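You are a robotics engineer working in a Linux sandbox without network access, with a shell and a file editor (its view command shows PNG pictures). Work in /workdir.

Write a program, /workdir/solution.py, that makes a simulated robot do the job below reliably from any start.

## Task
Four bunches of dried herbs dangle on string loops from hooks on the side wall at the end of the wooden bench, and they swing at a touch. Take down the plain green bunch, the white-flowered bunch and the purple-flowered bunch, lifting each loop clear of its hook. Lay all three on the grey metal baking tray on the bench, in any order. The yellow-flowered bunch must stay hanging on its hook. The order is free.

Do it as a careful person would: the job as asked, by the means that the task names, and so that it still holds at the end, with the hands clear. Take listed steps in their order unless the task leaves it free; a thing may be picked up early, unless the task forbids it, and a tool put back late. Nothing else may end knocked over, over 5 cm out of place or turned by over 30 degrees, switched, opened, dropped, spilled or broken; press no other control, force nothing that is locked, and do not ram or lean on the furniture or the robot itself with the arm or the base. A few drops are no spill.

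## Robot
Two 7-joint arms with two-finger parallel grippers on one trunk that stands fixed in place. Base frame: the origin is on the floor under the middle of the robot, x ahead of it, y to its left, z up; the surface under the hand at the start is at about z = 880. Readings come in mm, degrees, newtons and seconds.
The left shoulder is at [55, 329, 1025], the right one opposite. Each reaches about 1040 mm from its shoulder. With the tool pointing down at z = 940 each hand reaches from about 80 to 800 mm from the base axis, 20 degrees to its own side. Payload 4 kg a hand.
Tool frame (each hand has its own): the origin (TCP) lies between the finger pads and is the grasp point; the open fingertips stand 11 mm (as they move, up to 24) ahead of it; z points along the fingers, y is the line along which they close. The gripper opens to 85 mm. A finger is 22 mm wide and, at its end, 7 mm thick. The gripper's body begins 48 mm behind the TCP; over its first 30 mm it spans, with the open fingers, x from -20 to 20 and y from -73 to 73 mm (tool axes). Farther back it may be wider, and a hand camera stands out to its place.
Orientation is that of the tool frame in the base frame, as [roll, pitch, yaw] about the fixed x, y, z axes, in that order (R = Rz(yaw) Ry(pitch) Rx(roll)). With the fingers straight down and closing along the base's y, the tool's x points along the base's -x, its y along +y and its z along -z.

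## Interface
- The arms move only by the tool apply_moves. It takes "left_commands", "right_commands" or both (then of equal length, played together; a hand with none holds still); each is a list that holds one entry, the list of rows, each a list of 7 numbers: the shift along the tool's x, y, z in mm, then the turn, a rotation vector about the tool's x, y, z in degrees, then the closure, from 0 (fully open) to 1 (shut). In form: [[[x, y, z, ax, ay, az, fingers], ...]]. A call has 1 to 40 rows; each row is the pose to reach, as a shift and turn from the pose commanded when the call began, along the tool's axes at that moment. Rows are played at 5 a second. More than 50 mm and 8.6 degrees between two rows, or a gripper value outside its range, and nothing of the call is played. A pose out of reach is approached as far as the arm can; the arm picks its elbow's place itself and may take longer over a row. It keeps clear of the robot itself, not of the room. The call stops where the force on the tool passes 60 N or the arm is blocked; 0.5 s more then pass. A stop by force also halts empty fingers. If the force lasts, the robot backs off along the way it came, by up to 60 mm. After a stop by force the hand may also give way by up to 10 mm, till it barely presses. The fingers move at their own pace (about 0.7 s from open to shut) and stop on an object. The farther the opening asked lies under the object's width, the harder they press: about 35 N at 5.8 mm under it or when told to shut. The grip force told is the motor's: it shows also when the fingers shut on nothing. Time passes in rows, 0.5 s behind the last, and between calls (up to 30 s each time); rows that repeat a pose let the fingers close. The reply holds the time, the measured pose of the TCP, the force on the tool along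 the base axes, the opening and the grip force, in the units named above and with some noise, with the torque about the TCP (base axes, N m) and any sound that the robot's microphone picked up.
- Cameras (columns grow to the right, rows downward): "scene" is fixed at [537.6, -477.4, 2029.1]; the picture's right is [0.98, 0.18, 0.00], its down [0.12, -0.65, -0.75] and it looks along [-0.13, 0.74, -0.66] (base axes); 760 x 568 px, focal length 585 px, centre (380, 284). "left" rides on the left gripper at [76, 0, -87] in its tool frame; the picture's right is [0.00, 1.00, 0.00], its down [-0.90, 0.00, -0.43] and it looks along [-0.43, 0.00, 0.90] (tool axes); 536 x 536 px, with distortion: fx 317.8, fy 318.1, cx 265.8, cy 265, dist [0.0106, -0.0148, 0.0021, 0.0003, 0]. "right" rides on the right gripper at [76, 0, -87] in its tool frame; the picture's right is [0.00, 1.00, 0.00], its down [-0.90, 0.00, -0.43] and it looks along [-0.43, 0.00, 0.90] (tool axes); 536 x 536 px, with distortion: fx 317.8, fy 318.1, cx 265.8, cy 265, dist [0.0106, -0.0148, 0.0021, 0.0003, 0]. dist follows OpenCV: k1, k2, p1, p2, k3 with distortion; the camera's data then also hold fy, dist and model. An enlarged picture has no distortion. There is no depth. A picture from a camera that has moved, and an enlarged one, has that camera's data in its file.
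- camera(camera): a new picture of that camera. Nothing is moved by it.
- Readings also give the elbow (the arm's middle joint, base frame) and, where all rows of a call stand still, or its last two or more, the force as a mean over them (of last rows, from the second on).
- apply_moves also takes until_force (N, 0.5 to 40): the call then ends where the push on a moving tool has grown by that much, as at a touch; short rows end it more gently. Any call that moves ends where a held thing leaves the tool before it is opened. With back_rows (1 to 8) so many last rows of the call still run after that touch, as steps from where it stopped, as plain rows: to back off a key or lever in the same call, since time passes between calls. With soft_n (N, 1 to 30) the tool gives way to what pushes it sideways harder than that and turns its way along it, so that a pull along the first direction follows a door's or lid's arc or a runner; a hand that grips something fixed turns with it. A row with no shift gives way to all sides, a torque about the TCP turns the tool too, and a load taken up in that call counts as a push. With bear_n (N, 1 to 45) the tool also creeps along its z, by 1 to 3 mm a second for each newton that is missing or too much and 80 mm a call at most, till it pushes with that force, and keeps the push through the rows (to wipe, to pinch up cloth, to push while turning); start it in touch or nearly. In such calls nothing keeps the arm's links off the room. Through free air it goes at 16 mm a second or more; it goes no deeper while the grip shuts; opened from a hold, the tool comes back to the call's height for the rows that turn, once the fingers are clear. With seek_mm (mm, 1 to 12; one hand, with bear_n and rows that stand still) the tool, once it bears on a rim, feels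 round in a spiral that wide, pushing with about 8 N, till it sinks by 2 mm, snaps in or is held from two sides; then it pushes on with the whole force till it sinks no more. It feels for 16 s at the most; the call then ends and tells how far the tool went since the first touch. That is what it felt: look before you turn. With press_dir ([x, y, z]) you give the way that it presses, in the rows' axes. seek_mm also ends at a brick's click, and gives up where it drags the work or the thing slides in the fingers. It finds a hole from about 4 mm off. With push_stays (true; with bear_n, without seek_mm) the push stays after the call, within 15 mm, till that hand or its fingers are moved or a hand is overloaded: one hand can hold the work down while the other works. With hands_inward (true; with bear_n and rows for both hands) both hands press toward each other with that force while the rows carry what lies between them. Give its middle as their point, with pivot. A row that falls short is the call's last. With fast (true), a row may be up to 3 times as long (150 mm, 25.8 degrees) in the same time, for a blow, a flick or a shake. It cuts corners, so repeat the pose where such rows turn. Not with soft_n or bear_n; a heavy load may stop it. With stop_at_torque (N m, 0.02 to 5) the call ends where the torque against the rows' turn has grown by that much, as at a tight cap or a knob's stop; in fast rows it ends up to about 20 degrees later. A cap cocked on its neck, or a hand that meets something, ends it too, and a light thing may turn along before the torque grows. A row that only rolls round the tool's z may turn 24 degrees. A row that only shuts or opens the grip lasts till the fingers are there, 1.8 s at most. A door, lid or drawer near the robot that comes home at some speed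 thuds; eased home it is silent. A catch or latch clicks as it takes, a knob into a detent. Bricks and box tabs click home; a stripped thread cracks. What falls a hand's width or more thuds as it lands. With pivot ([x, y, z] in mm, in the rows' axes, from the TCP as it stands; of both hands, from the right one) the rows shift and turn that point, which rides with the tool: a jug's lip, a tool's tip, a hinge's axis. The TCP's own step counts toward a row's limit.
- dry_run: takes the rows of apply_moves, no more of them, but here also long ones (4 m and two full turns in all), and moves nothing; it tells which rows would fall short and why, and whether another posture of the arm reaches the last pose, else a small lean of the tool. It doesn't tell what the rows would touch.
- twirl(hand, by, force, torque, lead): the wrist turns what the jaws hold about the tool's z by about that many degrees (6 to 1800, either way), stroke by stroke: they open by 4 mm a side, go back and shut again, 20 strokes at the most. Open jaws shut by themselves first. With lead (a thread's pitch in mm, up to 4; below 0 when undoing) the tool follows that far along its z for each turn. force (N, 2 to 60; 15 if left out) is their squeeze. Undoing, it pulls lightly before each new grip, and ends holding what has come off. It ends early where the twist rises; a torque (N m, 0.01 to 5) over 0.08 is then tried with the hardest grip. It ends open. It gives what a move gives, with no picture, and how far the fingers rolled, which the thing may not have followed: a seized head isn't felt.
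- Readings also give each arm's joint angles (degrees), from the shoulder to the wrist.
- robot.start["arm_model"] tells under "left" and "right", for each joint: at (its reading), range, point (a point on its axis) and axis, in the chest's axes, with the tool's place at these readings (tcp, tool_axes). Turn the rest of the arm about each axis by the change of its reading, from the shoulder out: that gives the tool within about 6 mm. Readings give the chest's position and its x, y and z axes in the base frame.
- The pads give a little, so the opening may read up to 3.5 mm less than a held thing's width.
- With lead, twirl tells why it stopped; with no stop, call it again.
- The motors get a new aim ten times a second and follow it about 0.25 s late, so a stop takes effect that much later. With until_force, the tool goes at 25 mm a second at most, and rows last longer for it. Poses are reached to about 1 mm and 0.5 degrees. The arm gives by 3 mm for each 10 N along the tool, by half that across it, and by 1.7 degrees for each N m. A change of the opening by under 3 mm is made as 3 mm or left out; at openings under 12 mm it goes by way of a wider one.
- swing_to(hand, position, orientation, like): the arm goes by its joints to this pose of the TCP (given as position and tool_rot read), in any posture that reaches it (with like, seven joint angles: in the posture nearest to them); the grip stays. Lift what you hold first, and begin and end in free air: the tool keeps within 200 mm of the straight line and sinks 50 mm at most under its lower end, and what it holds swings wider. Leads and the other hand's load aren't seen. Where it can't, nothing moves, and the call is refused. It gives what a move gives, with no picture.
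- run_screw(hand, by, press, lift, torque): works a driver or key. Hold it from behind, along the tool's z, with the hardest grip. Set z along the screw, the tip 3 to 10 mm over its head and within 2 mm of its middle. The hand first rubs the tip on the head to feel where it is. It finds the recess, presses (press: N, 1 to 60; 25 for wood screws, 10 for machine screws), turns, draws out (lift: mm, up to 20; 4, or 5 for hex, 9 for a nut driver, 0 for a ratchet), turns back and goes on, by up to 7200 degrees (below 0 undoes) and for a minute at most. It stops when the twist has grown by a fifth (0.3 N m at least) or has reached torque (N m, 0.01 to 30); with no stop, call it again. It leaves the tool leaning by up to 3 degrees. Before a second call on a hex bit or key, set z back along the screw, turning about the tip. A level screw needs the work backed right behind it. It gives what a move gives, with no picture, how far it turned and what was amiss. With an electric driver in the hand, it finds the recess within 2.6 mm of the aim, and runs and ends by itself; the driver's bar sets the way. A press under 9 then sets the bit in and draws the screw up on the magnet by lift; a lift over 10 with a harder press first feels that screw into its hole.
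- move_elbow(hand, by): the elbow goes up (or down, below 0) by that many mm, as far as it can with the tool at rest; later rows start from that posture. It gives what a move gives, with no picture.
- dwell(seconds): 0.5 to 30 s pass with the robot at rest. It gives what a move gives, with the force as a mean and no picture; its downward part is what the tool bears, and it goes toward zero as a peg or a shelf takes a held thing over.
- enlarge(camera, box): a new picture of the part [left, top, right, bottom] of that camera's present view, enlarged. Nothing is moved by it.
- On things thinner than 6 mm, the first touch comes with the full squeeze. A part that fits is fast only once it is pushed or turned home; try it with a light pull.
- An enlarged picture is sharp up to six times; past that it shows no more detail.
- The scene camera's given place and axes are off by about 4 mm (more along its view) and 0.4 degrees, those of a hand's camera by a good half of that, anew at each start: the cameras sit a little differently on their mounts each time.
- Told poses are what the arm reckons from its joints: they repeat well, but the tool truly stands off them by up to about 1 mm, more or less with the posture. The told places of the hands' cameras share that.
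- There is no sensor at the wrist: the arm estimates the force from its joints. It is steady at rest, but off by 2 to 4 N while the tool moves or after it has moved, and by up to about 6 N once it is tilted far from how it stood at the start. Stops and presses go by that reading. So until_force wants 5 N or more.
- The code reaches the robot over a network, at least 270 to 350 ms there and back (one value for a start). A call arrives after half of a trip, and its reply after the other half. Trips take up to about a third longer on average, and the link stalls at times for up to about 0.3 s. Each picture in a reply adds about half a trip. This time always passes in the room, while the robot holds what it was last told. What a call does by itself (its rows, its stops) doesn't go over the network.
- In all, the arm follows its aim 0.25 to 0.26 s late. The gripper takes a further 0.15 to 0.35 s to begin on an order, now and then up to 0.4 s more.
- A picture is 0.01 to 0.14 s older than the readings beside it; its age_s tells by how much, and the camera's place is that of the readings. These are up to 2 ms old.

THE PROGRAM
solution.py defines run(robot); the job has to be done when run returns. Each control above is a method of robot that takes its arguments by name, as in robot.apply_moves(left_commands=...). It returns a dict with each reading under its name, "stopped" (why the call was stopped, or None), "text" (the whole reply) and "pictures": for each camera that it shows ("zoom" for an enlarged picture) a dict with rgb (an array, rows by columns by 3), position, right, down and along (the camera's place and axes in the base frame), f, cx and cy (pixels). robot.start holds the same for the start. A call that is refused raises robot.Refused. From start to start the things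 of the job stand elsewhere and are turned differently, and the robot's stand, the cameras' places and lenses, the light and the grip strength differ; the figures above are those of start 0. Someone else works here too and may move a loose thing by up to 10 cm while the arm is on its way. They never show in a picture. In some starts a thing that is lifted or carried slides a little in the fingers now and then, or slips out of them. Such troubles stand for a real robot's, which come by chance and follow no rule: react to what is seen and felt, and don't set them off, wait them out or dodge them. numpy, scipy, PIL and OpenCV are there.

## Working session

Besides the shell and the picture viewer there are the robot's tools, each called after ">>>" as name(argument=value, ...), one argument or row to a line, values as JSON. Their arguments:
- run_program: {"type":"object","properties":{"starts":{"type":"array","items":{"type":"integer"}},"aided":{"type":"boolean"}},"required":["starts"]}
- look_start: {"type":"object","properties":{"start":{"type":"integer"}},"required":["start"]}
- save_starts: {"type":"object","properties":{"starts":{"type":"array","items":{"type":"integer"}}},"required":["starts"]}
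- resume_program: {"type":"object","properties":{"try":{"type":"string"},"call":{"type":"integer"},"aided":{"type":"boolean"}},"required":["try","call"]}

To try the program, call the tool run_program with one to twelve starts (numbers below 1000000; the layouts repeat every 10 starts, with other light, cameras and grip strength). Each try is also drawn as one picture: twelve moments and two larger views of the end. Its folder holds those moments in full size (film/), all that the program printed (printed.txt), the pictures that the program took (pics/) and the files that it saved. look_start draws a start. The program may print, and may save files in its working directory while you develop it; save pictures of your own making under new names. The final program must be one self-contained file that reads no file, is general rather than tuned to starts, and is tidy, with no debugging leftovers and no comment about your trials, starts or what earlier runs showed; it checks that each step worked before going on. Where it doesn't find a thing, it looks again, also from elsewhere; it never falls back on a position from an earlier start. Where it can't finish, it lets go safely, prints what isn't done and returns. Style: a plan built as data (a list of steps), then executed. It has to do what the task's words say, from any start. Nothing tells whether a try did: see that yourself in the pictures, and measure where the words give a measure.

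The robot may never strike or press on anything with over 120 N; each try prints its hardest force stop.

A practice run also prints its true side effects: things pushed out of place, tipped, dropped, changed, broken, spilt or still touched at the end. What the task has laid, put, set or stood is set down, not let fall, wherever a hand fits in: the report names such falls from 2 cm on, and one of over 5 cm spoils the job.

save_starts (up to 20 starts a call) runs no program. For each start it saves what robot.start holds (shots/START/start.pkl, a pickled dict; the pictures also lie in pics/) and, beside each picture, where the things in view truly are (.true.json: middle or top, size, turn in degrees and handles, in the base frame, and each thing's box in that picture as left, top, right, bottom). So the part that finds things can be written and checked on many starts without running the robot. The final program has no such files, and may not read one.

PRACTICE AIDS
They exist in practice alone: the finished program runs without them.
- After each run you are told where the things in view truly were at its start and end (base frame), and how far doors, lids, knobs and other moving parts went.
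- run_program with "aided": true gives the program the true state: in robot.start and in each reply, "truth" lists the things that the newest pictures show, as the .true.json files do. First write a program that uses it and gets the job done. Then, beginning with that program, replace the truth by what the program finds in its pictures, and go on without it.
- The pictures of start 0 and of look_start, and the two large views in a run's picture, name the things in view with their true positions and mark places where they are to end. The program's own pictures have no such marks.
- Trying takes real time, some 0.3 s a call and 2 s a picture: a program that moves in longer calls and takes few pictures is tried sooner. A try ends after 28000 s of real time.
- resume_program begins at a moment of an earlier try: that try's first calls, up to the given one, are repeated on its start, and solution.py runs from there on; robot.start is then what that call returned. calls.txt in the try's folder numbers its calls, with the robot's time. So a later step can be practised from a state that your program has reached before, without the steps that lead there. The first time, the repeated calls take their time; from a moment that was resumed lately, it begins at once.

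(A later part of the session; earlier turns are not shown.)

```bash
cd /workdir && ls -la . dev runs && cat dev/p1_head.py && cat dev/p2_vision.py
```

```text
.:
total 36
drwxr-xr-x  7 agent agent 4096 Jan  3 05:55 .
drwxr-xr-x 22 root  root  4096 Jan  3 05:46 ..
drwxr-xr-x  2 agent agent 4096 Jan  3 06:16 dev
drwxr-xr-x  2 agent agent 4096 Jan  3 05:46 pics
drwxr-xr-x 21 agent agent 4096 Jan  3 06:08 runs
drwxr-xr-x 22 agent agent 4096 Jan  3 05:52 shots
-rw-r--r--  1 agent agent 7189 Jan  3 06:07 solution.py
drwxr-xr-x  3 agent agent 4096 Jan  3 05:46 start0

dev:
total 15680
drwxr-xr-x 2 agent agent    4096 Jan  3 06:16 .
drwxr-xr-x 7 agent agent    4096 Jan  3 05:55 ..
-rw-r--r-- 1 agent agent  841929 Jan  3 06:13 a.png
-rw-r--r-- 1 agent agent    6985 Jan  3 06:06 aided_v1.py
-rw-r--r-- 1 agent agent    7189 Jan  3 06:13 aided_v2.py
-rw-r--r-- 1 agent agent 1502849 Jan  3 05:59 b.png
-rw-r--r-- 1 agent agent    2246 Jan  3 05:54 kin.py
-rw-r--r-- 1 agent agent 2513290 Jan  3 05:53 m0.png
-rw-r--r-- 1 agent agent 2597368 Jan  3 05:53 m1.png
-rw-r--r-- 1 agent agent 2473641 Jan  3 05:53 m2.png
-rw-r--r-- 1 agent agent 2220576 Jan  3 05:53 m3.png
-rw-r--r-- 1 agent agent 2460817 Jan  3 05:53 m4.png
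-rw-r--r-- 1 agent agent     716 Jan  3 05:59 mont.py
-rw-r--r-- 1 agent agent     149 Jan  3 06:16 o1.txt
-rw-r--r-- 1 agent agent    2482 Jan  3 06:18 o2.txt
-rw-r--r-- 1 agent agent    3873 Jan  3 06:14 p1_head.py
-rw-r--r-- 1 agent agent   10642 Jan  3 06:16 p2_vision.py
-rw-r--r-- 1 agent agent    3884 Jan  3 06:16 p3_tray.py
-rw-r--r-- 1 agent agent     941 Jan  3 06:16 t_hang.py
-rw-r--r-- 1 agent agent    1567 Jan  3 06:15 t_stats.py
-rw-r--r-- 1 agent agent     854 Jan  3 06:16 t_tray.py
-rw-r--r-- 1 agent agent 1349180 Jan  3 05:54 tops.png
-rw-r--r-- 1 agent agent    2314 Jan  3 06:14 util.py

runs:
total 84
drwxr-xr-x 21 agent agent 4096 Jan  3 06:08 .
drwxr-xr-x  7 agent agent 4096 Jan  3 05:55 ..
drwxr-xr-x  4 agent agent 4096 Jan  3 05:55 002_start0
drwxr-xr-x  4 agent agent 4096 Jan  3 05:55 002_start4
drwxr-xr-x  4 agent agent 4096 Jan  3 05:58 003_start4
drwxr-xr-x  4 agent agent 4096 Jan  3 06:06 004_start0
drwxr-xr-x  4 agent agent 4096 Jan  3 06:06 004_start2
drwxr-xr-x  4 agent agent 4096 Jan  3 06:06 004_start3
drwxr-xr-x  4 agent agent 4096 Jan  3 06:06 004_start4
drwxr-xr-x  4 agent agent 4096 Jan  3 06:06 004_start5
drwxr-xr-x  4 agent agent 4096 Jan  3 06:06 004_start7
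drwxr-xr-x  4 agent agent 4096 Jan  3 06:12 005_start1
drwxr-xr-x  4 agent agent 4096 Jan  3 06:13 005_start12
drwxr-xr-x  4 agent agent 4096 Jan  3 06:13 005_start14
drwxr-xr-x  4 agent agent 4096 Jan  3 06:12 005_start15
drwxr-xr-x  4 agent agent 4096 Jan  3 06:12 005_start17
drwxr-xr-x  4 agent agent 4096 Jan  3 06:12 005_start18
drwxr-xr-x  4 agent agent 4096 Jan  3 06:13 005_start19
drwxr-xr-x  4 agent agent 4096 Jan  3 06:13 005_start6
drwxr-xr-x  4 agent agent 4096 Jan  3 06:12 005_start8
drwxr-xr-x  4 agent agent 4096 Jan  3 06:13 005_start9
"""Take the green, white and purple herb bunches off their hooks and lay them on the baking tray.

The left hand does the work and its camera does the looking. All lengths are in mm and all
angles in degrees, in the base frame; the wall with the hooks is on the robot's left (+y).
"""
import itertools
import warnings
from collections import namedtuple
from dataclasses import dataclass

import cv2
import numpy as np
from scipy.optimize import linear_sum_assignment, minimize
from scipy.spatial.transform import Rotation

WANTED = ("white", "purple", "green")
STAYS = "yellow"

# Bench and tray.
BENCH_Z = 880.0
TRAY_FLOOR_Z = BENCH_Z + 7
TRAY_RIM_Z = BENCH_Z + 18
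TRAY_HALF = np.array([170.0, 130.0])

# A bunch is a cone of stems. It is measured from its tie, the twine band under the loop.
TIE_TO_HEAD = 226.0
TIE_TO_LOOP_TIP = 83.0
TIE_RADIUS = 12.0
HEAD_RADIUS = 42.0
TIE_TO_WALL = 50.0

X, Y, Z = np.eye(3)


class Trouble(Exception):
    """A step did not work."""


class Slipped(Trouble):
    """The bunch has left the fingers."""


# ---------------------------------------------------------------- geometry

Pose = namedtuple("Pose", "position axes")


def unit(vector):
    return np.asarray(vector, float) / np.linalg.norm(vector)


def heading(angle):
    """The level unit vector at this angle from +x."""
    return np.array([np.cos(np.radians(angle)), np.sin(np.radians(angle)), 0.0])


def bearing(vector):
    return float(np.degrees(np.arctan2(vector[1], vector[0])))


def wrap(angle, period=360.0):
    return (angle + period / 2) % period - period / 2


def tool_axes(facing, raised):
    """Fingers straight down with the camera on the `facing` side, then raised toward that side."""
    ahead, up = heading(facing), np.radians(raised)
    z = np.sin(up) * ahead - np.cos(up) * Z
    x = np.cos(up) * ahead + np.sin(up) * Z
    return np.column_stack([x, np.cross(z, x), z])


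def pose(position, facing=90.0, raised=90.0):
    """By default the fingers point level at the wall, with the camera on top."""
    return Pose(np.array(position, float), tool_axes(facing, raised))


def shifted(start, by):
    return Pose(start.position + by, start.axes)


def between(start, end, step, turn):
    """Evenly spaced poses after `start`, up to and including `end`."""
    shift = end.position - start.position
    twist = Rotation.from_matrix(start.axes.T @ end.axes).as_rotvec(degrees=True)
    count = max(1, int(np.ceil(max(np.linalg.norm(shift) / step, np.linalg.norm(twist) / turn))))
    return [Pose(start.position + shift * part,
                 start.axes @ Rotation.from_rotvec(twist * part, degrees=True).as_matrix())
            for part in np.arange(1, count + 1) / count]


def along_path(path, step, turn):
    return [each for start, end in zip(path, path[1:]) for each in between(start, end, step, turn)]


@dataclass
class Bunch:
    tie: np.ndarray
    axis: np.ndarray  # unit vector from the head toward the loop

    def point(self, toward_head):
        return self.tie - self.axis * toward_head


@dataclass
class Tray:
    centre: np.ndarray  # at the height of the rim
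    yaw: float  # of the long side

    def point(self, along, across):
        return (self.centre + np.multiply.outer(along, heading(self.yaw))
                + np.multiply.outer(across, heading(self.yaw + 90)))

    def local(self, point):
        return np.array([heading(self.yaw), heading(self.yaw + 90)]) @ (point - self.centre)

    def margin(self, point):
        """How far inside the rim a point lies, seen from above."""
        return float(np.min(TRAY_HALF - np.abs(self.local(point))))

    def offset_from(self, other):
        """About how far the rim is from the rim of `other`."""
        turned = np.radians(abs(wrap(self.yaw - other.yaw, 180)))
        return float(np.linalg.norm(self.centre - other.centre) + TRAY_HALF[0] * turned)


# ---------------------------------------------------------------- pictures

def warmth(colours):
    """High on the orange wood, low on grey metal; light and shade leave it nearly unchanged."""
    return colours[..., 0] - colours[..., 2]


def wood_warmth(colours):
    """The warmth of the bench top in the present light."""
    warm = warmth(colours)
    orange = warm[(warm > 0.65) & (colours[..., 1] - colours[..., 2] > 0.5 * warm)]
    return float(np.percentile(orange, 70)) if len(orange) > 500 else 1.0


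class Picture:
    """A picture of the hand camera, sampled as log RGB at points of the base frame."""

    def __init__(self, data, holding=False):
        self.origin = np.array(data["position"], float)
        self.axes = np.array([data["right"], data["down"], data["along"]], float)
        self.focal = data["f"], data.get("fy", data["f"])
        self.centre = data["cx"], data["cy"]
        self.dist = data.get("dist", np.zeros(5))
        self.image = np.log(cv2.GaussianBlur(np.float32(data["rgb"]), (0, 0), 0.6) + 8)
        rows, columns = np.indices(self.image.shape[:2])
        side = np.abs(columns - self.centre[0]) / self.focal[0]
        low = (rows - self.centre[1]) / self.focal[1]
        if holding:
            fingers = low > 0.07 + 0.6 * np.maximum(side - 0.2, 0)
        else:
            fingers = ((low > 0.14) & (side > 0.33)) | (low > 0.66)
        self.image[fingers] = np.nan
        self.wood = wood_warmth(self.image[~fingers])

    def sample(self, points):
        """Log RGB for a grid of points; NaN outside the picture and behind the fingers."""
        seen = (points - self.origin) @ self.axes.T
        depth = np.maximum(seen[..., 2], 1.0)
        x, y = np.clip(seen[..., 0] / depth, -1.2, 1.2), np.clip(seen[..., 1] / depth, -1.2, 1.2)
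        k1, k2, p1, p2, k3 = self.dist
        r2 = x * x + y * y
        radial = 1 + r2 * (k1 + r2 * (k2 + r2 * k3))
        u = (x * radial + 2 * p1 * x * y + p2 * (r2 + 2 * x * x)) * self.focal[0] + self.centre[0]
        v = (y * radial + 2 * p2 * x * y + p1 * (r2 + 2 * y * y)) * self.focal[1] + self.centre[1]
        return cv2.remap(self.image, np.float32(u), np.float32(v), cv2.INTER_LINEAR,
                         borderMode=cv2.BORDER_CONSTANT, borderValue=(np.nan,) * 3)

    def patch(self, origin, first, rows, second, columns):
        """The plane origin + rows * first + columns * second as an image."""
        return self.sample(origin + rows[:, None, None] * first + columns[None, :, None] * second)


def turned_image(image, angle):
    """The square image with its row and column axes turned by `angle` about its middle."""
    size = image.shape[0]
    matrix = cv2.getRotationMatrix2D(((size - 1) / 2, (size - 1) / 2), -float(angle), 1.0)
    return cv2.warpAffine(image, matrix, (size, size), borderMode=cv2.BORDER_CONSTANT)


def turned_axes(first, second, angle):
    cos, sin = heading(angle)[:2]
    return cos * first + sin * second, cos * second - sin * first


def climb(score, steps):
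    """The offset near zero with the highest score, and that score."""
    simplex = np.vstack([np.zeros(len(steps)), np.diag(steps)])
    best = minimize(lambda offset: -score(offset), simplex[0], method="Nelder-Mead",
                    options={"initial_simplex": simplex, "xatol": 0.05, "fatol": 1e-4, "maxfev": 250})
    return best.x, -best.fun


# ---------------------------------------------------------------- finding bunches

HEAD_COLOURS = {"green": (-0.75, -0.13, 0.15), "white": (-0.5, -0.06, 0.1),
                "purple": (-0.8, 0.06, -0.04), "yellow": (-0.5, 0.03, 0.49)}

Sighting = namedtuple("Sighting", "origin ray axis distance score")


def tie_pattern(pitch):
    """Dark cut ends, the pale tie and the widening dark stems, along and across a bunch."""
    along, across = np.arange(-70.0, 28.1, pitch), np.arange(-22.0, 22.1, pitch)
    s, t = along[:, None], np.abs(across)[None, :]
    ends = np.minimum(np.minimum(s - 7, 17 - s), 4.5 - t)
    stems = np.minimum(-8 - s, 5 - 0.13 * s - t)
    return along, across, np.float32(-1 / (1 + np.exp(-1.3 * np.maximum(ends, stems))))


def fit_tie(picture, tie, axis):
    """Refine a rough tie to a sighting; None if it is no tie on green stems."""
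    along, across, pattern = tie_pattern(1.0)
    weight = 1 + 5 * np.exp(-(along[:, None] / 22) ** 2 - (across[None, :] / 9) ** 2)
    side = unit(np.cross(tie - picture.origin, axis))

    def placed(offset):
        return (tie + offset[0] * axis + offset[1] * side, *turned_axes(axis, side, offset[2]),
                np.exp(np.clip(offset[3] / 30, -0.35, 0.35)))

    def view(offset):
        origin, first, second, scale = placed(offset)
        return picture.patch(origin, first, along * scale, second, across * scale)

    def likeness(offset):
        red = view(offset)[..., 0]
        seen = np.isfinite(red)
        if seen.mean() < 0.8:
            return -1.0
        spread = np.cov(red[seen], pattern[seen], aweights=weight[seen])
        return spread[0, 1] / np.sqrt((spread[0, 0] + 0.002) * spread[1, 1])

    offset, score = climb(likeness, [2.5, 2.0, 4.0, 3.0])
    stems = view(offset)[(pattern < -0.9) & (along[:, None] < -12)]
    red, green, blue = np.nanmean(stems, axis=0) if score > 0.55 else np.zeros(3)
    if green - red < -0.2 or green - blue < 0.2:
        return None
    origin, first, _, scale = placed(offset)
    reach = origin - picture.origin
    return Sighting(picture.origin, unit(reach), first, np.linalg.norm(reach) / scale, score)


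def sight_ties(picture, normal, up, distances, turns):
    """Ties in one picture, on planes at these distances, with the loop turned this far from `up`."""
    pitch = 2.0
    along, across, pattern = tie_pattern(pitch)
    side = np.cross(normal, up)
    rough = []
    for distance in distances:
        middle = picture.origin + picture.axes[2] * distance / (picture.axes[2] @ normal)
        count = int(1.25 * distance / pitch)
        grid = np.arange(-count, count + 1) * pitch
        red = picture.patch(middle, up, grid, side, grid)[..., 0]
        red = np.nan_to_num(red - np.nanmedian(red))
        for turn in turns:
            image = turned_image(red, turn)
            match = cv2.matchTemplate(image, pattern, cv2.TM_CCOEFF_NORMED)
            contrast = cv2.matchTemplate(image, pattern, cv2.TM_CCOEFF) / (pattern.var() * pattern.size)
            match[contrast < 0.2] = 0
            peaks = (match > 0.5) & (match == cv2.dilate(match, np.ones((9, 9), np.uint8)))
            first, second = turned_axes(up, side, turn)
            rough += [(match[row, column],
                       middle + (grid[row] - along[0]) * first + (grid[column] - across[0]) * second, first)
                      for row, column in zip(*np.nonzero(peaks))]
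    tried, found = [], []
    for _, tie, axis in sorted(rough, key=lambda each: -each[0]):
        ray, near = unit(tie - picture.origin), 10 / np.linalg.norm(tie - picture.origin)
        if len(tried) < 40 and all(np.linalg.norm(ray - other) > near for other in tried):
            if has_tie(picture, tie, axis, normal):
                tried.append(ray)
                found.append(fit_tie(picture, tie, axis))
    kept = []
    for each in sorted(filter(None, found), key=lambda each: -each.score):
        if all(np.linalg.norm(each.ray - other.ray) * other.distance > 25 for other in kept):
            kept.append(each)
    return kept


def has_tie(picture, tie, axis, normal):
    """A quick test: is there a pale band with darker, greener stems below it?"""
    strip = picture.patch(tie, axis, np.array([-2.0, 0, 2, -16, -24, -32, -40, -48]),
                          np.cross(normal, axis), np.array([-3.0, 0, 3])).mean(axis=1)
    step = strip[:3].mean(axis=0) - strip[3:].mean(axis=0)
    return step[0] > 0.25 and step[0] - step[1] > 0.05


def meet(sightings):
    """The bunch that explains sightings from several places, or None if they disagree."""
    flats = [np.eye(3) - np.outer(each.ray, each.ray) for each in sightings]
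    tie = np.linalg.lstsq(sum(flats), sum(flat @ each.origin for flat, each in zip(flats, sightings)),
                          rcond=None)[0]
    guess = unit(sum(each.axis for each in sightings) + 1e-9)
    for flat, each in zip(flats, sightings):
        size = (tie - each.origin) @ each.ray / each.distance
        if np.linalg.norm(flat @ (tie - each.origin)) > 4 or not 0.72 < size < 1.38 or each.axis @ guess < 0.9:
            return None
    normals = np.array([unit(np.cross(each.ray, each.axis)) for each in sightings])
    return Bunch(tie, unit(np.linalg.solve(normals.T @ normals + 0.003 * np.eye(3), guess)))


def find_bunches(pictures, normal, up, distances, turns):
    """The bunches whose ties are seen in at least two of the pictures."""
    seen = [sight_ties(picture, normal, up, distances, turns)[:8] + [None] for picture in pictures]
    options = []
    for choice in itertools.product(*seen):
        group = [each for each in choice if each]
        bunch = meet(group) if len(group) > 1 else None
        if bunch:
            sizes = [np.linalg.norm(bunch.tie - each.origin) / each.distance for each in group]
            options.append((sum(each.score for each in group) - np.abs(np.log(sizes)).sum(), bunch, group))
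    used, bunches = set(), []
    for _, bunch, group in sorted(options, key=lambda option: -option[0]):
        if used.isdisjoint(map(id, group)):
            used.update(map(id, group))
            bunches.append(bunch)
    return bunches


def head_colour(pictures, bunch):
    """Lightness, redness and yellowness of a hanging head, as log ratios to the wall behind it."""
    pixels = []
    for picture in pictures:
        wall = picture.patch(bunch.tie, Z, np.arange(-40.0, 20, 4), X, np.arange(-60.0, 61, 4))
        head = picture.patch(bunch.tie - 170 * Z, Z, np.arange(-30.0, 31), X, np.arange(-18.0, 19))
        if np.isfinite(wall).any():
            pixels.append(head[np.isfinite(head[..., 0])] - np.nanmedian(wall, axis=(0, 1)))
    red, green, blue = np.vstack(pixels + [np.zeros((1, 3))]).T
    return np.median([green, red - green, green - blue], axis=1)


def name_bunches(pictures, bunches):
    """The hanging bunches by the colour of their heads."""
    names = list(HEAD_COLOURS)
    misfit = np.array([[np.linalg.norm((head_colour(pictures, bunch) - HEAD_COLOURS[name]) * [0.15, 1.5, 1])
                        for name in names] for bunch in bunches]).reshape(-1, len(names))
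    return {names[column]: Bunch(bunches[row].tie, Z)
            for row, column in zip(*linear_sum_assignment(misfit)) if misfit[row, column] < 0.25}
```

```bash
cd /workdir && cat dev/p3_tray.py && cat dev/aided_v2.py
```

```text
# ---------------------------------------------------------------- finding the tray

def rim_evidence(inside, outside):
    """0 to 1: how much two colours look like the tray's rim and what lies beyond it."""
    to_wood = np.tanh(np.maximum(warmth(outside) - warmth(inside), 0) / 0.35)
    to_shade = np.tanh(np.maximum(inside[..., 2] - outside[..., 2], 0) / 0.6)
    return 0.6 * to_wood + 0.4 * to_shade


def rim_support(pictures, tray, reach=2.0):
    """Mean rim evidence round the outline, and the share of ends and of sides that is in view."""
    spread = np.linspace(-0.85, 0.85, 30)
    edge = np.repeat([-1.0, 1.0], len(spread))
    spread, flat = np.tile(spread, 2), np.zeros(len(edge))
    gap = np.array([[-reach], [reach]])
    points = tray.point(np.r_[edge, spread] * TRAY_HALF[0] + np.r_[edge, flat] * gap,
                        np.r_[spread, edge] * TRAY_HALF[1] + np.r_[flat, edge] * gap)
    evidence = np.array([rim_evidence(*picture.sample(points)) for picture in pictures])
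    return evidence.reshape(len(pictures), 4, -1).swapaxes(0, 1).reshape(4, -1)


def tray_score(pictures, tray, reach=2.0):
    """Rim in view counts by its evidence, hidden rim a little, and wood inside against it."""
    rim = np.nan_to_num(rim_support(pictures, tray, reach), nan=0.15).mean()
    grid = np.linspace(-0.9, 0.9, 12)
    floor = tray.point(*np.meshgrid(grid * TRAY_HALF[0], grid * TRAY_HALF[1]))
    wood = np.mean([np.nan_to_num(woodiness(picture.sample(floor), picture.wood)) for picture in pictures])
    return float(rim - 0.4 * wood)


def woodiness(colours, wood):
    return np.clip((warmth(colours) - wood + 0.35) / 0.2, 0, 1)


def rough_trays(picture, around, radius, yaws):
    """For each yaw, the best place of the tray within `radius` of `around`; best first."""
    pitch = 3.0
    count = int((radius + np.linalg.norm(TRAY_HALF) + 20) / pitch)
    grid = np.arange(-count, count + 1) * pitch
    middle = np.array([around[0], around[1], TRAY_RIM_Z])
    top = picture.patch(middle, X, grid, Y, grid)
    long, wide = (int(round(half / pitch)) for half in TRAY_HALF)
    found = []
    for yaw in yaws:
        image = turned_image(top, yaw)
        wood = np.float32(np.nan_to_num(woodiness(image, picture.wood)))
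        score = -0.4 * cv2.blur(wood, (2 * wide - 7, 2 * long - 7))
        for axis, half, window in ((0, long, (2 * wide - 13, 1)), (1, wide, (1, 2 * long - 13))):
            for out in (-1, 1):
                evidence = rim_evidence(np.roll(image, out, axis), np.roll(image, -out, axis))
                score += np.roll(cv2.blur(np.nan_to_num(evidence, nan=0.15), window), -out * half, axis) / 4
        score[np.hypot(grid[:, None], grid[None, :]) > radius] = -1
        row, column = np.unravel_index(np.argmax(score), score.shape)
        found.append((score[row, column], Tray(Tray(middle, yaw).point(grid[row], grid[column]), yaw)))
    return [tray for _, tray in sorted(found, key=lambda each: -each[0])]


def fit_tray(pictures, rough):
    def placed(offset):
        return Tray(rough.point(offset[0], offset[1]), rough.yaw + offset[2])

    for reach in (5.0, 2.0):
        offset, score = climb(lambda trial: tray_score(pictures, placed(trial), reach), [reach, reach, reach / 3])
        rough = placed(offset)
    return score, rough


def is_tray(pictures, tray):
    """True if an end and a side of the rim are plain to see, and the rest agrees."""
    support = rim_support(pictures, tray, 3.0)
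    plain = (np.nan_to_num(support) > 0.35).mean(axis=1)
    return min(plain[:2].sum(), plain[2:].sum()) > 0.35 and np.nanmean(support) > 0.35


def find_tray(picture, around, radius):
    trials = rough_trays(picture, around, radius, np.arange(0.0, 180.0, 3.0))[:4]
    _, tray = max((fit_tray([picture], rough) for rough in trials), key=lambda each: each[0])
    return tray if is_tray([picture], tray) else None


import numpy as np, pickle, itertools, warnings
warnings.simplefilter('ignore')
from scipy.spatial.transform import Rotation as Ro, Slerp
_f=open('log.txt','w')
def log(*a):
    _f.write(' '.join(map(str,a))+'\n'); _f.flush()
def frame(z,x):
    z=np.array(z,float);z/=np.linalg.norm(z);x=np.array(x,float);x-=z*(x@z);x/=np.linalg.norm(x)
    return np.c_[x,np.cross(z,x),z]
def down(az,lean=0):
    a=np.radians(az); return frame([0,0,-1],[np.cos(a),np.sin(a),0])@Ro.from_euler('y',lean,degrees=True).as_matrix()
LEVEL=frame([0,1,0],[0,0,1])
HAND=np.array([[0,30,0,22],[0,-30,0,22],[0,48,-60,28],[0,-48,-60,28],[0,0,-100,45],[0,0,-150,47],[0,0,-200,47],[0,0,-255,50],[0,0,-309,62],[78,0,-95,34],[58,25,-162,30],[58,-25,-162,30]],float)
def clearance(poses,hanging,wall):
    best=1e3
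    for (p0,R0),(p1,R1) in zip(poses,poses[1:]):
        t=np.linspace(0,1,9)[:,None,None]
        P=(1-t)*(p0+HAND[:,:3]@R0.T)+t*(p1+HAND[:,:3]@R1.T)
        best=min(best,(wall-P[...,1]-HAND[:,3]).min())
        for b in hanging:
            d=b[2]-P[...,2]
            rad=np.linalg.norm(P[...,:2]-b[:2],axis=-1)-np.clip(11+0.14*d,20,42)
            best=min(best,(np.hypot(np.maximum(rad,0),np.maximum(d-226,0))-HAND[:,3]).min())
    return best
class H:
    def __init__(s,robot):
        s.r=robot; s.st=robot.start; s.c=0.0; s.rec=[]; s.T={}
        s.upd(robot.start)
    def upd(s,r):
        for o in r.get('truth',[]): s.T[o['name'].replace('dried ','').replace(' bunch','').replace('baking ','')]=o
    def pose(s):
        return np.array(s.st['left_position']),Ro.from_euler('xyz',s.st['left_tool_rot'],degrees=True).as_matrix()
    def show(s,name):
        t=s.st
        log(name,t['time'],t['left_position'],'F',t['left_contact_force'],'w',t['left_grip_width'],t['left_gripper_force'],'q',np.round(t['left_joint angles']).astype(int).tolist(),np.round(t['left_elbow']).astype(int).tolist(),t['stopped'] or '')
        extra=[l for l in t['text'].split('\n') if not l.startswith(('left','right','chest','time'))]
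        if extra: log('   TEXT',extra)
    def move(s,name,*poses,step=35,ang=7,**kw):
        p0,R0=s.pose(); rows=[]; pa,Ra=p0,R0
        for p,R in poses:
            p=np.array(p,float); rv=Ro.from_matrix(Ra.T@R).as_rotvec()
            n=int(max(1,np.ceil(np.linalg.norm(p-pa)/step),np.ceil(np.degrees(np.linalg.norm(rv))/ang)))
            for k in range(1,n+1):
                rows.append([*(R0.T@(pa+(p-pa)*k/n-p0)),*Ro.from_matrix(R0.T@Ra@Ro.from_rotvec(rv*k/n).as_matrix()).as_rotvec(degrees=True),s.c])
            pa,Ra=p,R
        s.st=s.r.apply_moves(left_commands=[np.array(rows).tolist()],**kw); s.show(name)
        e=np.linalg.norm(s.pose()[0]-p)
        if e>3: log('  MISS',e)
        return not s.st['stopped']
    def swing(s,name,p,R,like):
        try:
            s.st=s.r.swing_to(hand='left',position=list(map(float,p)),orientation=Ro.from_matrix(R).as_euler('xyz',degrees=True).tolist(),like=like); s.show(name)
        except s.r.Refused as e:
            log('REFUSED',e); s.move(name,(p,R))
    def grip(s,name,w):
        s.c=1-w/85
        s.st=s.r.apply_moves(left_commands=[[[0,0,0,0,0,0,s.c]]*2]); s.show(name)
    def tight(s):
        for i in range(3):
            if s.st['left_gripper_force']<14 and (1-s.c)*85>15: s.grip('grip',(1-s.c)*85-3.1)
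    def pic(s,name,cam='left',who=None):
        r=s.r.camera(camera=cam); s.upd(r)
        s.rec.append(dict(name=name,who=who,pic=r['pictures'][cam],truth=dict(s.T),pose=s.pose(),width=s.st['left_grip_width']))
        if who:
            o=s.T[who]; p,R=s.pose(); hd=R.T@(np.array(o['handles'][0])-p); ax=R.T@(np.array(o['handles'][0])-np.array(o['centre']))
            log('     ',name,who,o['centre'],'tilt',o['tilt'],'inhand',hd.round(1),'droop',np.degrees(np.arctan2(-ax[2],ax[0])).round(),'side',np.degrees(np.arctan2(ax[1],ax[0])).round(),'tray',s.T['tray']['centre'],s.T['tray']['yaw'])

def lay_path(tray,slot,lean,grip,rowy):
    c=np.array(tray['centre'][:2]); az=(tray['yaw']+45)%180-45
    u=np.array([np.cos(np.radians(az)),np.sin(np.radians(az))]); v=np.array([-u[1],u[0]])
    head=c-u*146+v*slot*84; a=az-slot*7
    d=np.array([np.cos(np.radians(a)),np.sin(np.radians(a))])
    xy=head+d*(226-grip); R=down(a,lean)
    top=np.r_[xy[0],min(xy[1],rowy-190),1150]
    return [(top,R),(np.r_[xy,1000],R),(np.r_[xy,913],R)]

def run(robot):
    h=H(robot)
    try: go(h)
    finally: pickle.dump(h.rec,open('rec.pkl','wb'))
def go(h):
    T=h.T
    p0,R0=h.pose()
    way=[(np.array([p0[0],540,p0[2]]),R0)] if p0[1]>540 else []
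    h.move('home',*way,([370,360,1220],down(90,10)))
    LIKE=[-90,-28,-92,90,60,94,-92]
    h.swing('survey',[420,350,1340],LEVEL,LIKE); h.pic('s1')
    h.move('survey2',([320,350,1340],LEVEL)); h.pic('s2')
    B={k:np.array(T[k]['handles'][0]) for k in ('mint','yarrow','oregano','tansy')}
    rowy=B['mint'][1]; rowx=np.mean([b[0] for b in B.values()])
    VIEW=(np.array([rowx-15,rowy-290,1290]),down(90,20))
    h.move('view',VIEW); h.pic('tray')
    todo=['yarrow','oregano','mint']; free=[0,-1,1]
    grips=list(np.random.default_rng(int(abs(h.r.start['pictures']['scene']['position'][0])*10)).permutation([23,21,19]))
    while todo:
        best=None
        for order in itertools.permutations(todo):
            for slots in itertools.permutations(free):
                cl=[];le=[]
                for i,sl in enumerate(slots):
                    hang=[B[k] for k in order[i+1:]]+[B['tansy']]
                    c,l=max(((min(35,clearance(lay_path(T['tray'],sl,l,0,rowy),hang,rowy+50))-0.5*(l+4),l) for l in (-4,2,8)))
                    cl.append(c);le.append(l)
                if best is None or min(cl)>best[0]+2: best=(min(cl),order,slots,le)
        log('PLAN',best)
        k,slot,lean=best[1][0],best[2][0],best[3][0]; todo.remove(k); free.remove(slot)
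        ask=float(grips.pop()); gr=3; g=B[k]+[0,-6,-gr]; log('GRIP AT',ask)
        h.swing('front',[330,rowy-260,1350],LEVEL,[-80,-25,-85,98,62,94,-93])
        h.move('pre',(g+[0,-170,0],LEVEL),(g+[0,-100,0],LEVEL)); h.pic('pre',who=k)
        h.move('in',(g,LEVEL),step=15)
        h.grip('grip',ask); h.tight(); h.pic('grip',who=k)
        ok=h.move('lift',(g+[0,0,28],LEVEL),step=6); 
        if ok: ok=h.move('out',(g+[0,-50,30],LEVEL),step=5,until_force=8); h.pic('out',who=k)
        if ok:
            path=lay_path(T['tray'],slot,lean,gr,rowy)
            ok=h.move('carry',(g+[0,-125,30],LEVEL),([rowx-25,rowy-170,1370],down(90,75)))
        if ok:
            h.tight(); ok=h.move('carry',([rowx-25,rowy-210,1200],down(90,5)),path[0]); h.pic('above',who=k)
        if ok: h.tight()
        if ok:
            path=lay_path(T['tray'],slot,lean,gr,rowy)
            ok=h.move('near',path[0],path[1],step=25); h.pic('near',who=k)
        if ok:
            path=lay_path(T['tray'],slot,lean,gr,rowy)
            h.move('lay',path[1],path[2],step=5,until_force=8)
            h.grip('open',48); h.pic('open',who=k)
            h.move('up',path[1],path[0],VIEW)
        else:
            h.pic('lost_scene','scene')
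            p,R=h.pose(); h.move('away',([p[0],min(p[1],rowy-130),max(p[2],1100)],R),VIEW)
        h.grip('open',85)
        h.pic('tray',who=k)
```

```bash
cd /workdir && cat dev/util.py dev/mont.py dev/kin.py dev/t_hang.py dev/t_tray.py
```

```text
import pickle, json, numpy as np, cv2
from PIL import Image
def load(s):
    d=pickle.load(open(f'/workdir/shots/{s}/start.pkl','rb'))
    t=json.load(open(f'/workdir/shots/{s}/pics/000_scene.true.json'))['things']
    return d,{o['name']:o for o in t}
def off(s):
    return np.array(load(s)[1]['dried tansy bunch']['centre'])-np.array([580,780,1295.])
def ray(p,u,v):
    K=np.array([[p['f'],0,p['cx']],[0,p.get('fy',p['f']),p['cy']],[0,0,1.]])
    x,y=cv2.undistortPoints(np.array([[[u,v]]],float),K,np.array(p.get('dist',np.zeros(5)),float))[0,0]
    d=np.array(p['along'])+x*np.array(p['right'])+y*np.array(p['down'])
    return np.array(p['position'],float),d/np.linalg.norm(d)
def tri(rays):
    A=np.zeros((3,3));b=np.zeros(3)
    for o,d in rays:
        M=np.eye(3)-np.outer(d,d);A+=M;b+=M@o
    X=np.linalg.solve(A,b)
    return X.round(1),[round(float(np.linalg.norm(np.cross(X-o,d))),1) for o,d in rays]
def sray(s,u,v):
    o,d=ray(load(s)[0]['pictures']['scene'],u,v); return o-off(s),d
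def onplane(r,ax,val):
    o,d=r; return (o+d*(val-o[ax])/d[ax]).round(1)
def loadpic(path):
    p=json.load(open(path.replace('.png','.json')))
    p['rgb']=np.array(Image.open(path).convert('RGB'))
    for k in ('position','right','down','along'): p[k]=np.array(p[k])
    return p
def proj(p,P):
    P=np.asarray(P,float); d=P-np.array(p['position'])
    z=d@np.array(p['along']); x=d@np.array(p['right'])/z; y=d@np.array(p['down'])/z
    if 'dist' in p:
        k1,k2,p1,p2,k3=p['dist']; r2=x*x+y*y; g=1+k1*r2+k2*r2*r2+k3*r2**3
        x,y=x*g+2*p1*x*y+p2*(r2+2*x*x), y*g+p1*(r2+2*y*y)+2*p2*x*y
    return np.stack([p['f']*x+p['cx'],p.get('fy',p['f'])*y+p['cy']],-1)
def top(p,z=885,x0=100,x1=900,y0=-100,y1=900,res=2.5):
    xs=np.arange(x0,x1,res); ys=np.arange(y1,y0,-res)
    X,Y=np.meshgrid(xs,ys); uv=proj(p,np.stack([X,Y,np.full_like(X,z)],-1)).astype(np.float32)
    return cv2.remap(np.ascontiguousarray(p['rgb']),uv[...,0],uv[...,1],cv2.INTER_LINEAR)
import glob
def recs(pat='00[45]'):
    for f in sorted(glob.glob(f'/workdir/runs/{pat}_start*/rec.pkl')):
        yield f.split('/')[-2],pickle.load(open(f,'rb'))
def samp(p,P):
    uv=proj(p,P).astype(np.float32)
    return cv2.remap(np.ascontiguousarray(p['rgb']).astype(np.float32),uv[...,0],uv[...,1],cv2.INTER_LINEAR,borderValue=(np.nan,)*3)
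import sys,numpy as np,cv2
from PIL import Image
def mont(ims,out,cols=3,size=None):
    ims=[np.array(Image.open(i).convert('RGB')) if isinstance(i,str) else i for i in ims]
    if size: ims=[cv2.resize(i,(int(i.shape[1]*size/max(i.shape[:2])),int(i.shape[0]*size/max(i.shape[:2]))),interpolation=cv2.INTER_AREA) for i in ims]
    h=max(i.shape[0] for i in ims);w=max(i.shape[1] for i in ims);r=-(-len(ims)//cols)
    M=np.zeros((r*h,cols*w,3),np.uint8)
    for k,i in enumerate(ims): M[k//cols*h:k//cols*h+i.shape[0],k%cols*w:k%cols*w+i.shape[1]]=i if i.ndim==3 else i[...,None]
    Image.fromarray(M).save(out)
if __name__=='__main__':
    mont(sys.argv[4:],sys.argv[1],int(sys.argv[2]),int(sys.argv[3]) or None)
import numpy as np
from scipy.spatial.transform import Rotation as Ro, Slerp
from util import *
class Arm:
    def __init__(s,start):
        m=start['arm_model']['left']; c=np.array(start['chest position'])
        s.at=np.array(m['at']); s.pt=np.array(m['point'])+c; s.ax=np.array(m['axis']); s.ax/=np.linalg.norm(s.ax,axis=1)[:,None]
        s.tcp=np.array(m['tcp'])+c; s.R=np.array(m['tool_axes']).T; s.rng=np.array(m['range'])
    def fk(s,q):
        R=np.eye(3); t=np.zeros(3); P=[];A=[]
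        for i in range(7):
            p=R@s.pt[i]+t; a=R@s.ax[i]; P.append(p);A.append(a)
            Ri=Ro.from_rotvec(a*np.radians(q[i]-s.at[i])).as_matrix()
            R=Ri@R; t=Ri@(t-p)+p
        return R@s.tcp+t,R@s.R,np.array(P),np.array(A)
    def ik(s,q,p,R,n=6):
        q=np.array(q,float)
        for _ in range(n):
            x,Rc,P,A=s.fk(q)
            J=np.vstack([np.cross(A,x-P).T/300,A.T])
            e=np.r_[(p-x)/300,Ro.from_matrix(R@Rc.T).as_rotvec()]
            q+=np.degrees(J.T@np.linalg.solve(J@J.T+1e-4*np.eye(6),e))
        return q
    def path(s,q,p1,R1,n=25):
        p0,R0,_,_=s.fk(q); sl=Slerp([0,1],Ro.from_matrix([R0,R1])); out=[]
        for t in np.linspace(0,1,n)[1:]:
            q=s.ik(q,p0+(np.array(p1)-p0)*t,sl(t).as_matrix(),3); out.append(q)
        return np.array(out)
def frame(z,x):
    z=np.array(z,float);z/=np.linalg.norm(z);x=np.array(x,float);x-=z*(x@z);x/=np.linalg.norm(x)
    return np.c_[x,np.cross(z,x),z]
if __name__=='__main__':
    np.set_printoptions(suppress=True,precision=0,linewidth=200)
    for s in range(20): print(s,load(s)[0]['left_joint angles'],load(s)[0]['left_elbow'])
    for s in (0,4):
        d,t=load(s); a=Arm(d); q=a.at; o=off(s)
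        D=frame([0,0,-1],[-1,0,0]); Dy=frame([0,0,-1],[0,1,0]); H=frame([0,1,0],[0,0,1])
        tr=np.array(t['baking tray']['centre'])
        for name,p,R in [('home',[374,335,1200],D),('home2',[374,335,1200],Dy),('survey',[380,400,1367],H),('pre',np.array([190,680,1367])+o,H),('mint',np.array([190,780,1367])+o,H),('out',np.array([190,700,1390])+o,H),('over',np.array([380,650,1300])+o,H),('above',tr+[0,70,200],Dy),('lay',tr+[-70,70,20],Dy)]:
            Q=a.path(q,p,R); q=Q[-1]; print(s,name,q,a.fk(q)[2][3],np.abs(Q).max(0))
from util import *
import sys
exec(open('p1_head.py').read()+open('p2_vision.py').read())
np.set_printoptions(suppress=True,precision=1,linewidth=220)
NM=dict(green='mint',white='yarrow',purple='oregano',yellow='tansy');E=[];E2=[];sc=[]
for n,rec in recs():
    ps=[Picture(r['pic']) for r in rec if r['name'] in ('s1','s2')]; T=rec[0]['truth']
    B=find_bunches(ps,Y,Z,(300,375,470,590),(0,)); N=name_bunches(ps,B)
    E+=[b.tie-T[NM[k]]['handles'][0] for k,b in N.items()]
    if len(B)!=4 or len(N)!=4: print(n,len(B),list(N))
    for r in rec:
        if r['name']=='pre':
            h=np.array(r['truth'][r['who']]['handles'][0]); ss=sight_ties(Picture(r['pic']),Y,Z,(193,),(-10,0,10))
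            e=[s.origin+s.ray*(h[1]-s.origin[1])/s.ray[1]-h for s in ss]; i=np.argmin(np.linalg.norm(e,axis=1)); E2.append(e[i]); sc.append(ss[i].score)
for e in (E,E2): print(len(e),np.mean(e,0),np.std(e,0),np.min(e,0),np.max(e,0))
print(min(sc))
from util import *
import time
exec(open('p1_head.py').read()+open('p2_vision.py').read()+open('p3_tray.py').read())
np.set_printoptions(suppress=True,precision=2,linewidth=220)
R={}
for n,rec in recs():
    for i,r in enumerate(rec):
        if r['name'] not in ('tray','above','near'): continue
        p=Picture(r['pic'],r['name']!='tray'); t=r['truth']['tray']; tt=Tray(np.r_[t['centre'][:2],898.],t['yaw']); t0=time.time()
        f=find_tray(p,[370,400],350) if r['name']=='tray' else find_tray(p,tt.centre+[50,-60,0],130)
        if f is None or f.offset_from(tt)>11: print(n,i,r['name'],f,tt,np.nanmean(rim_support([p],tt,3.)))
        if f: R.setdefault(r['name'],[]).append([f.offset_from(tt),np.nanmean(rim_support([p],f,3.)),tray_score([p],f),p.wood,time.time()-t0])
for k,v in R.items(): print(k,len(v),np.mean(v,0),np.min(v,0),np.max(v,0))
```

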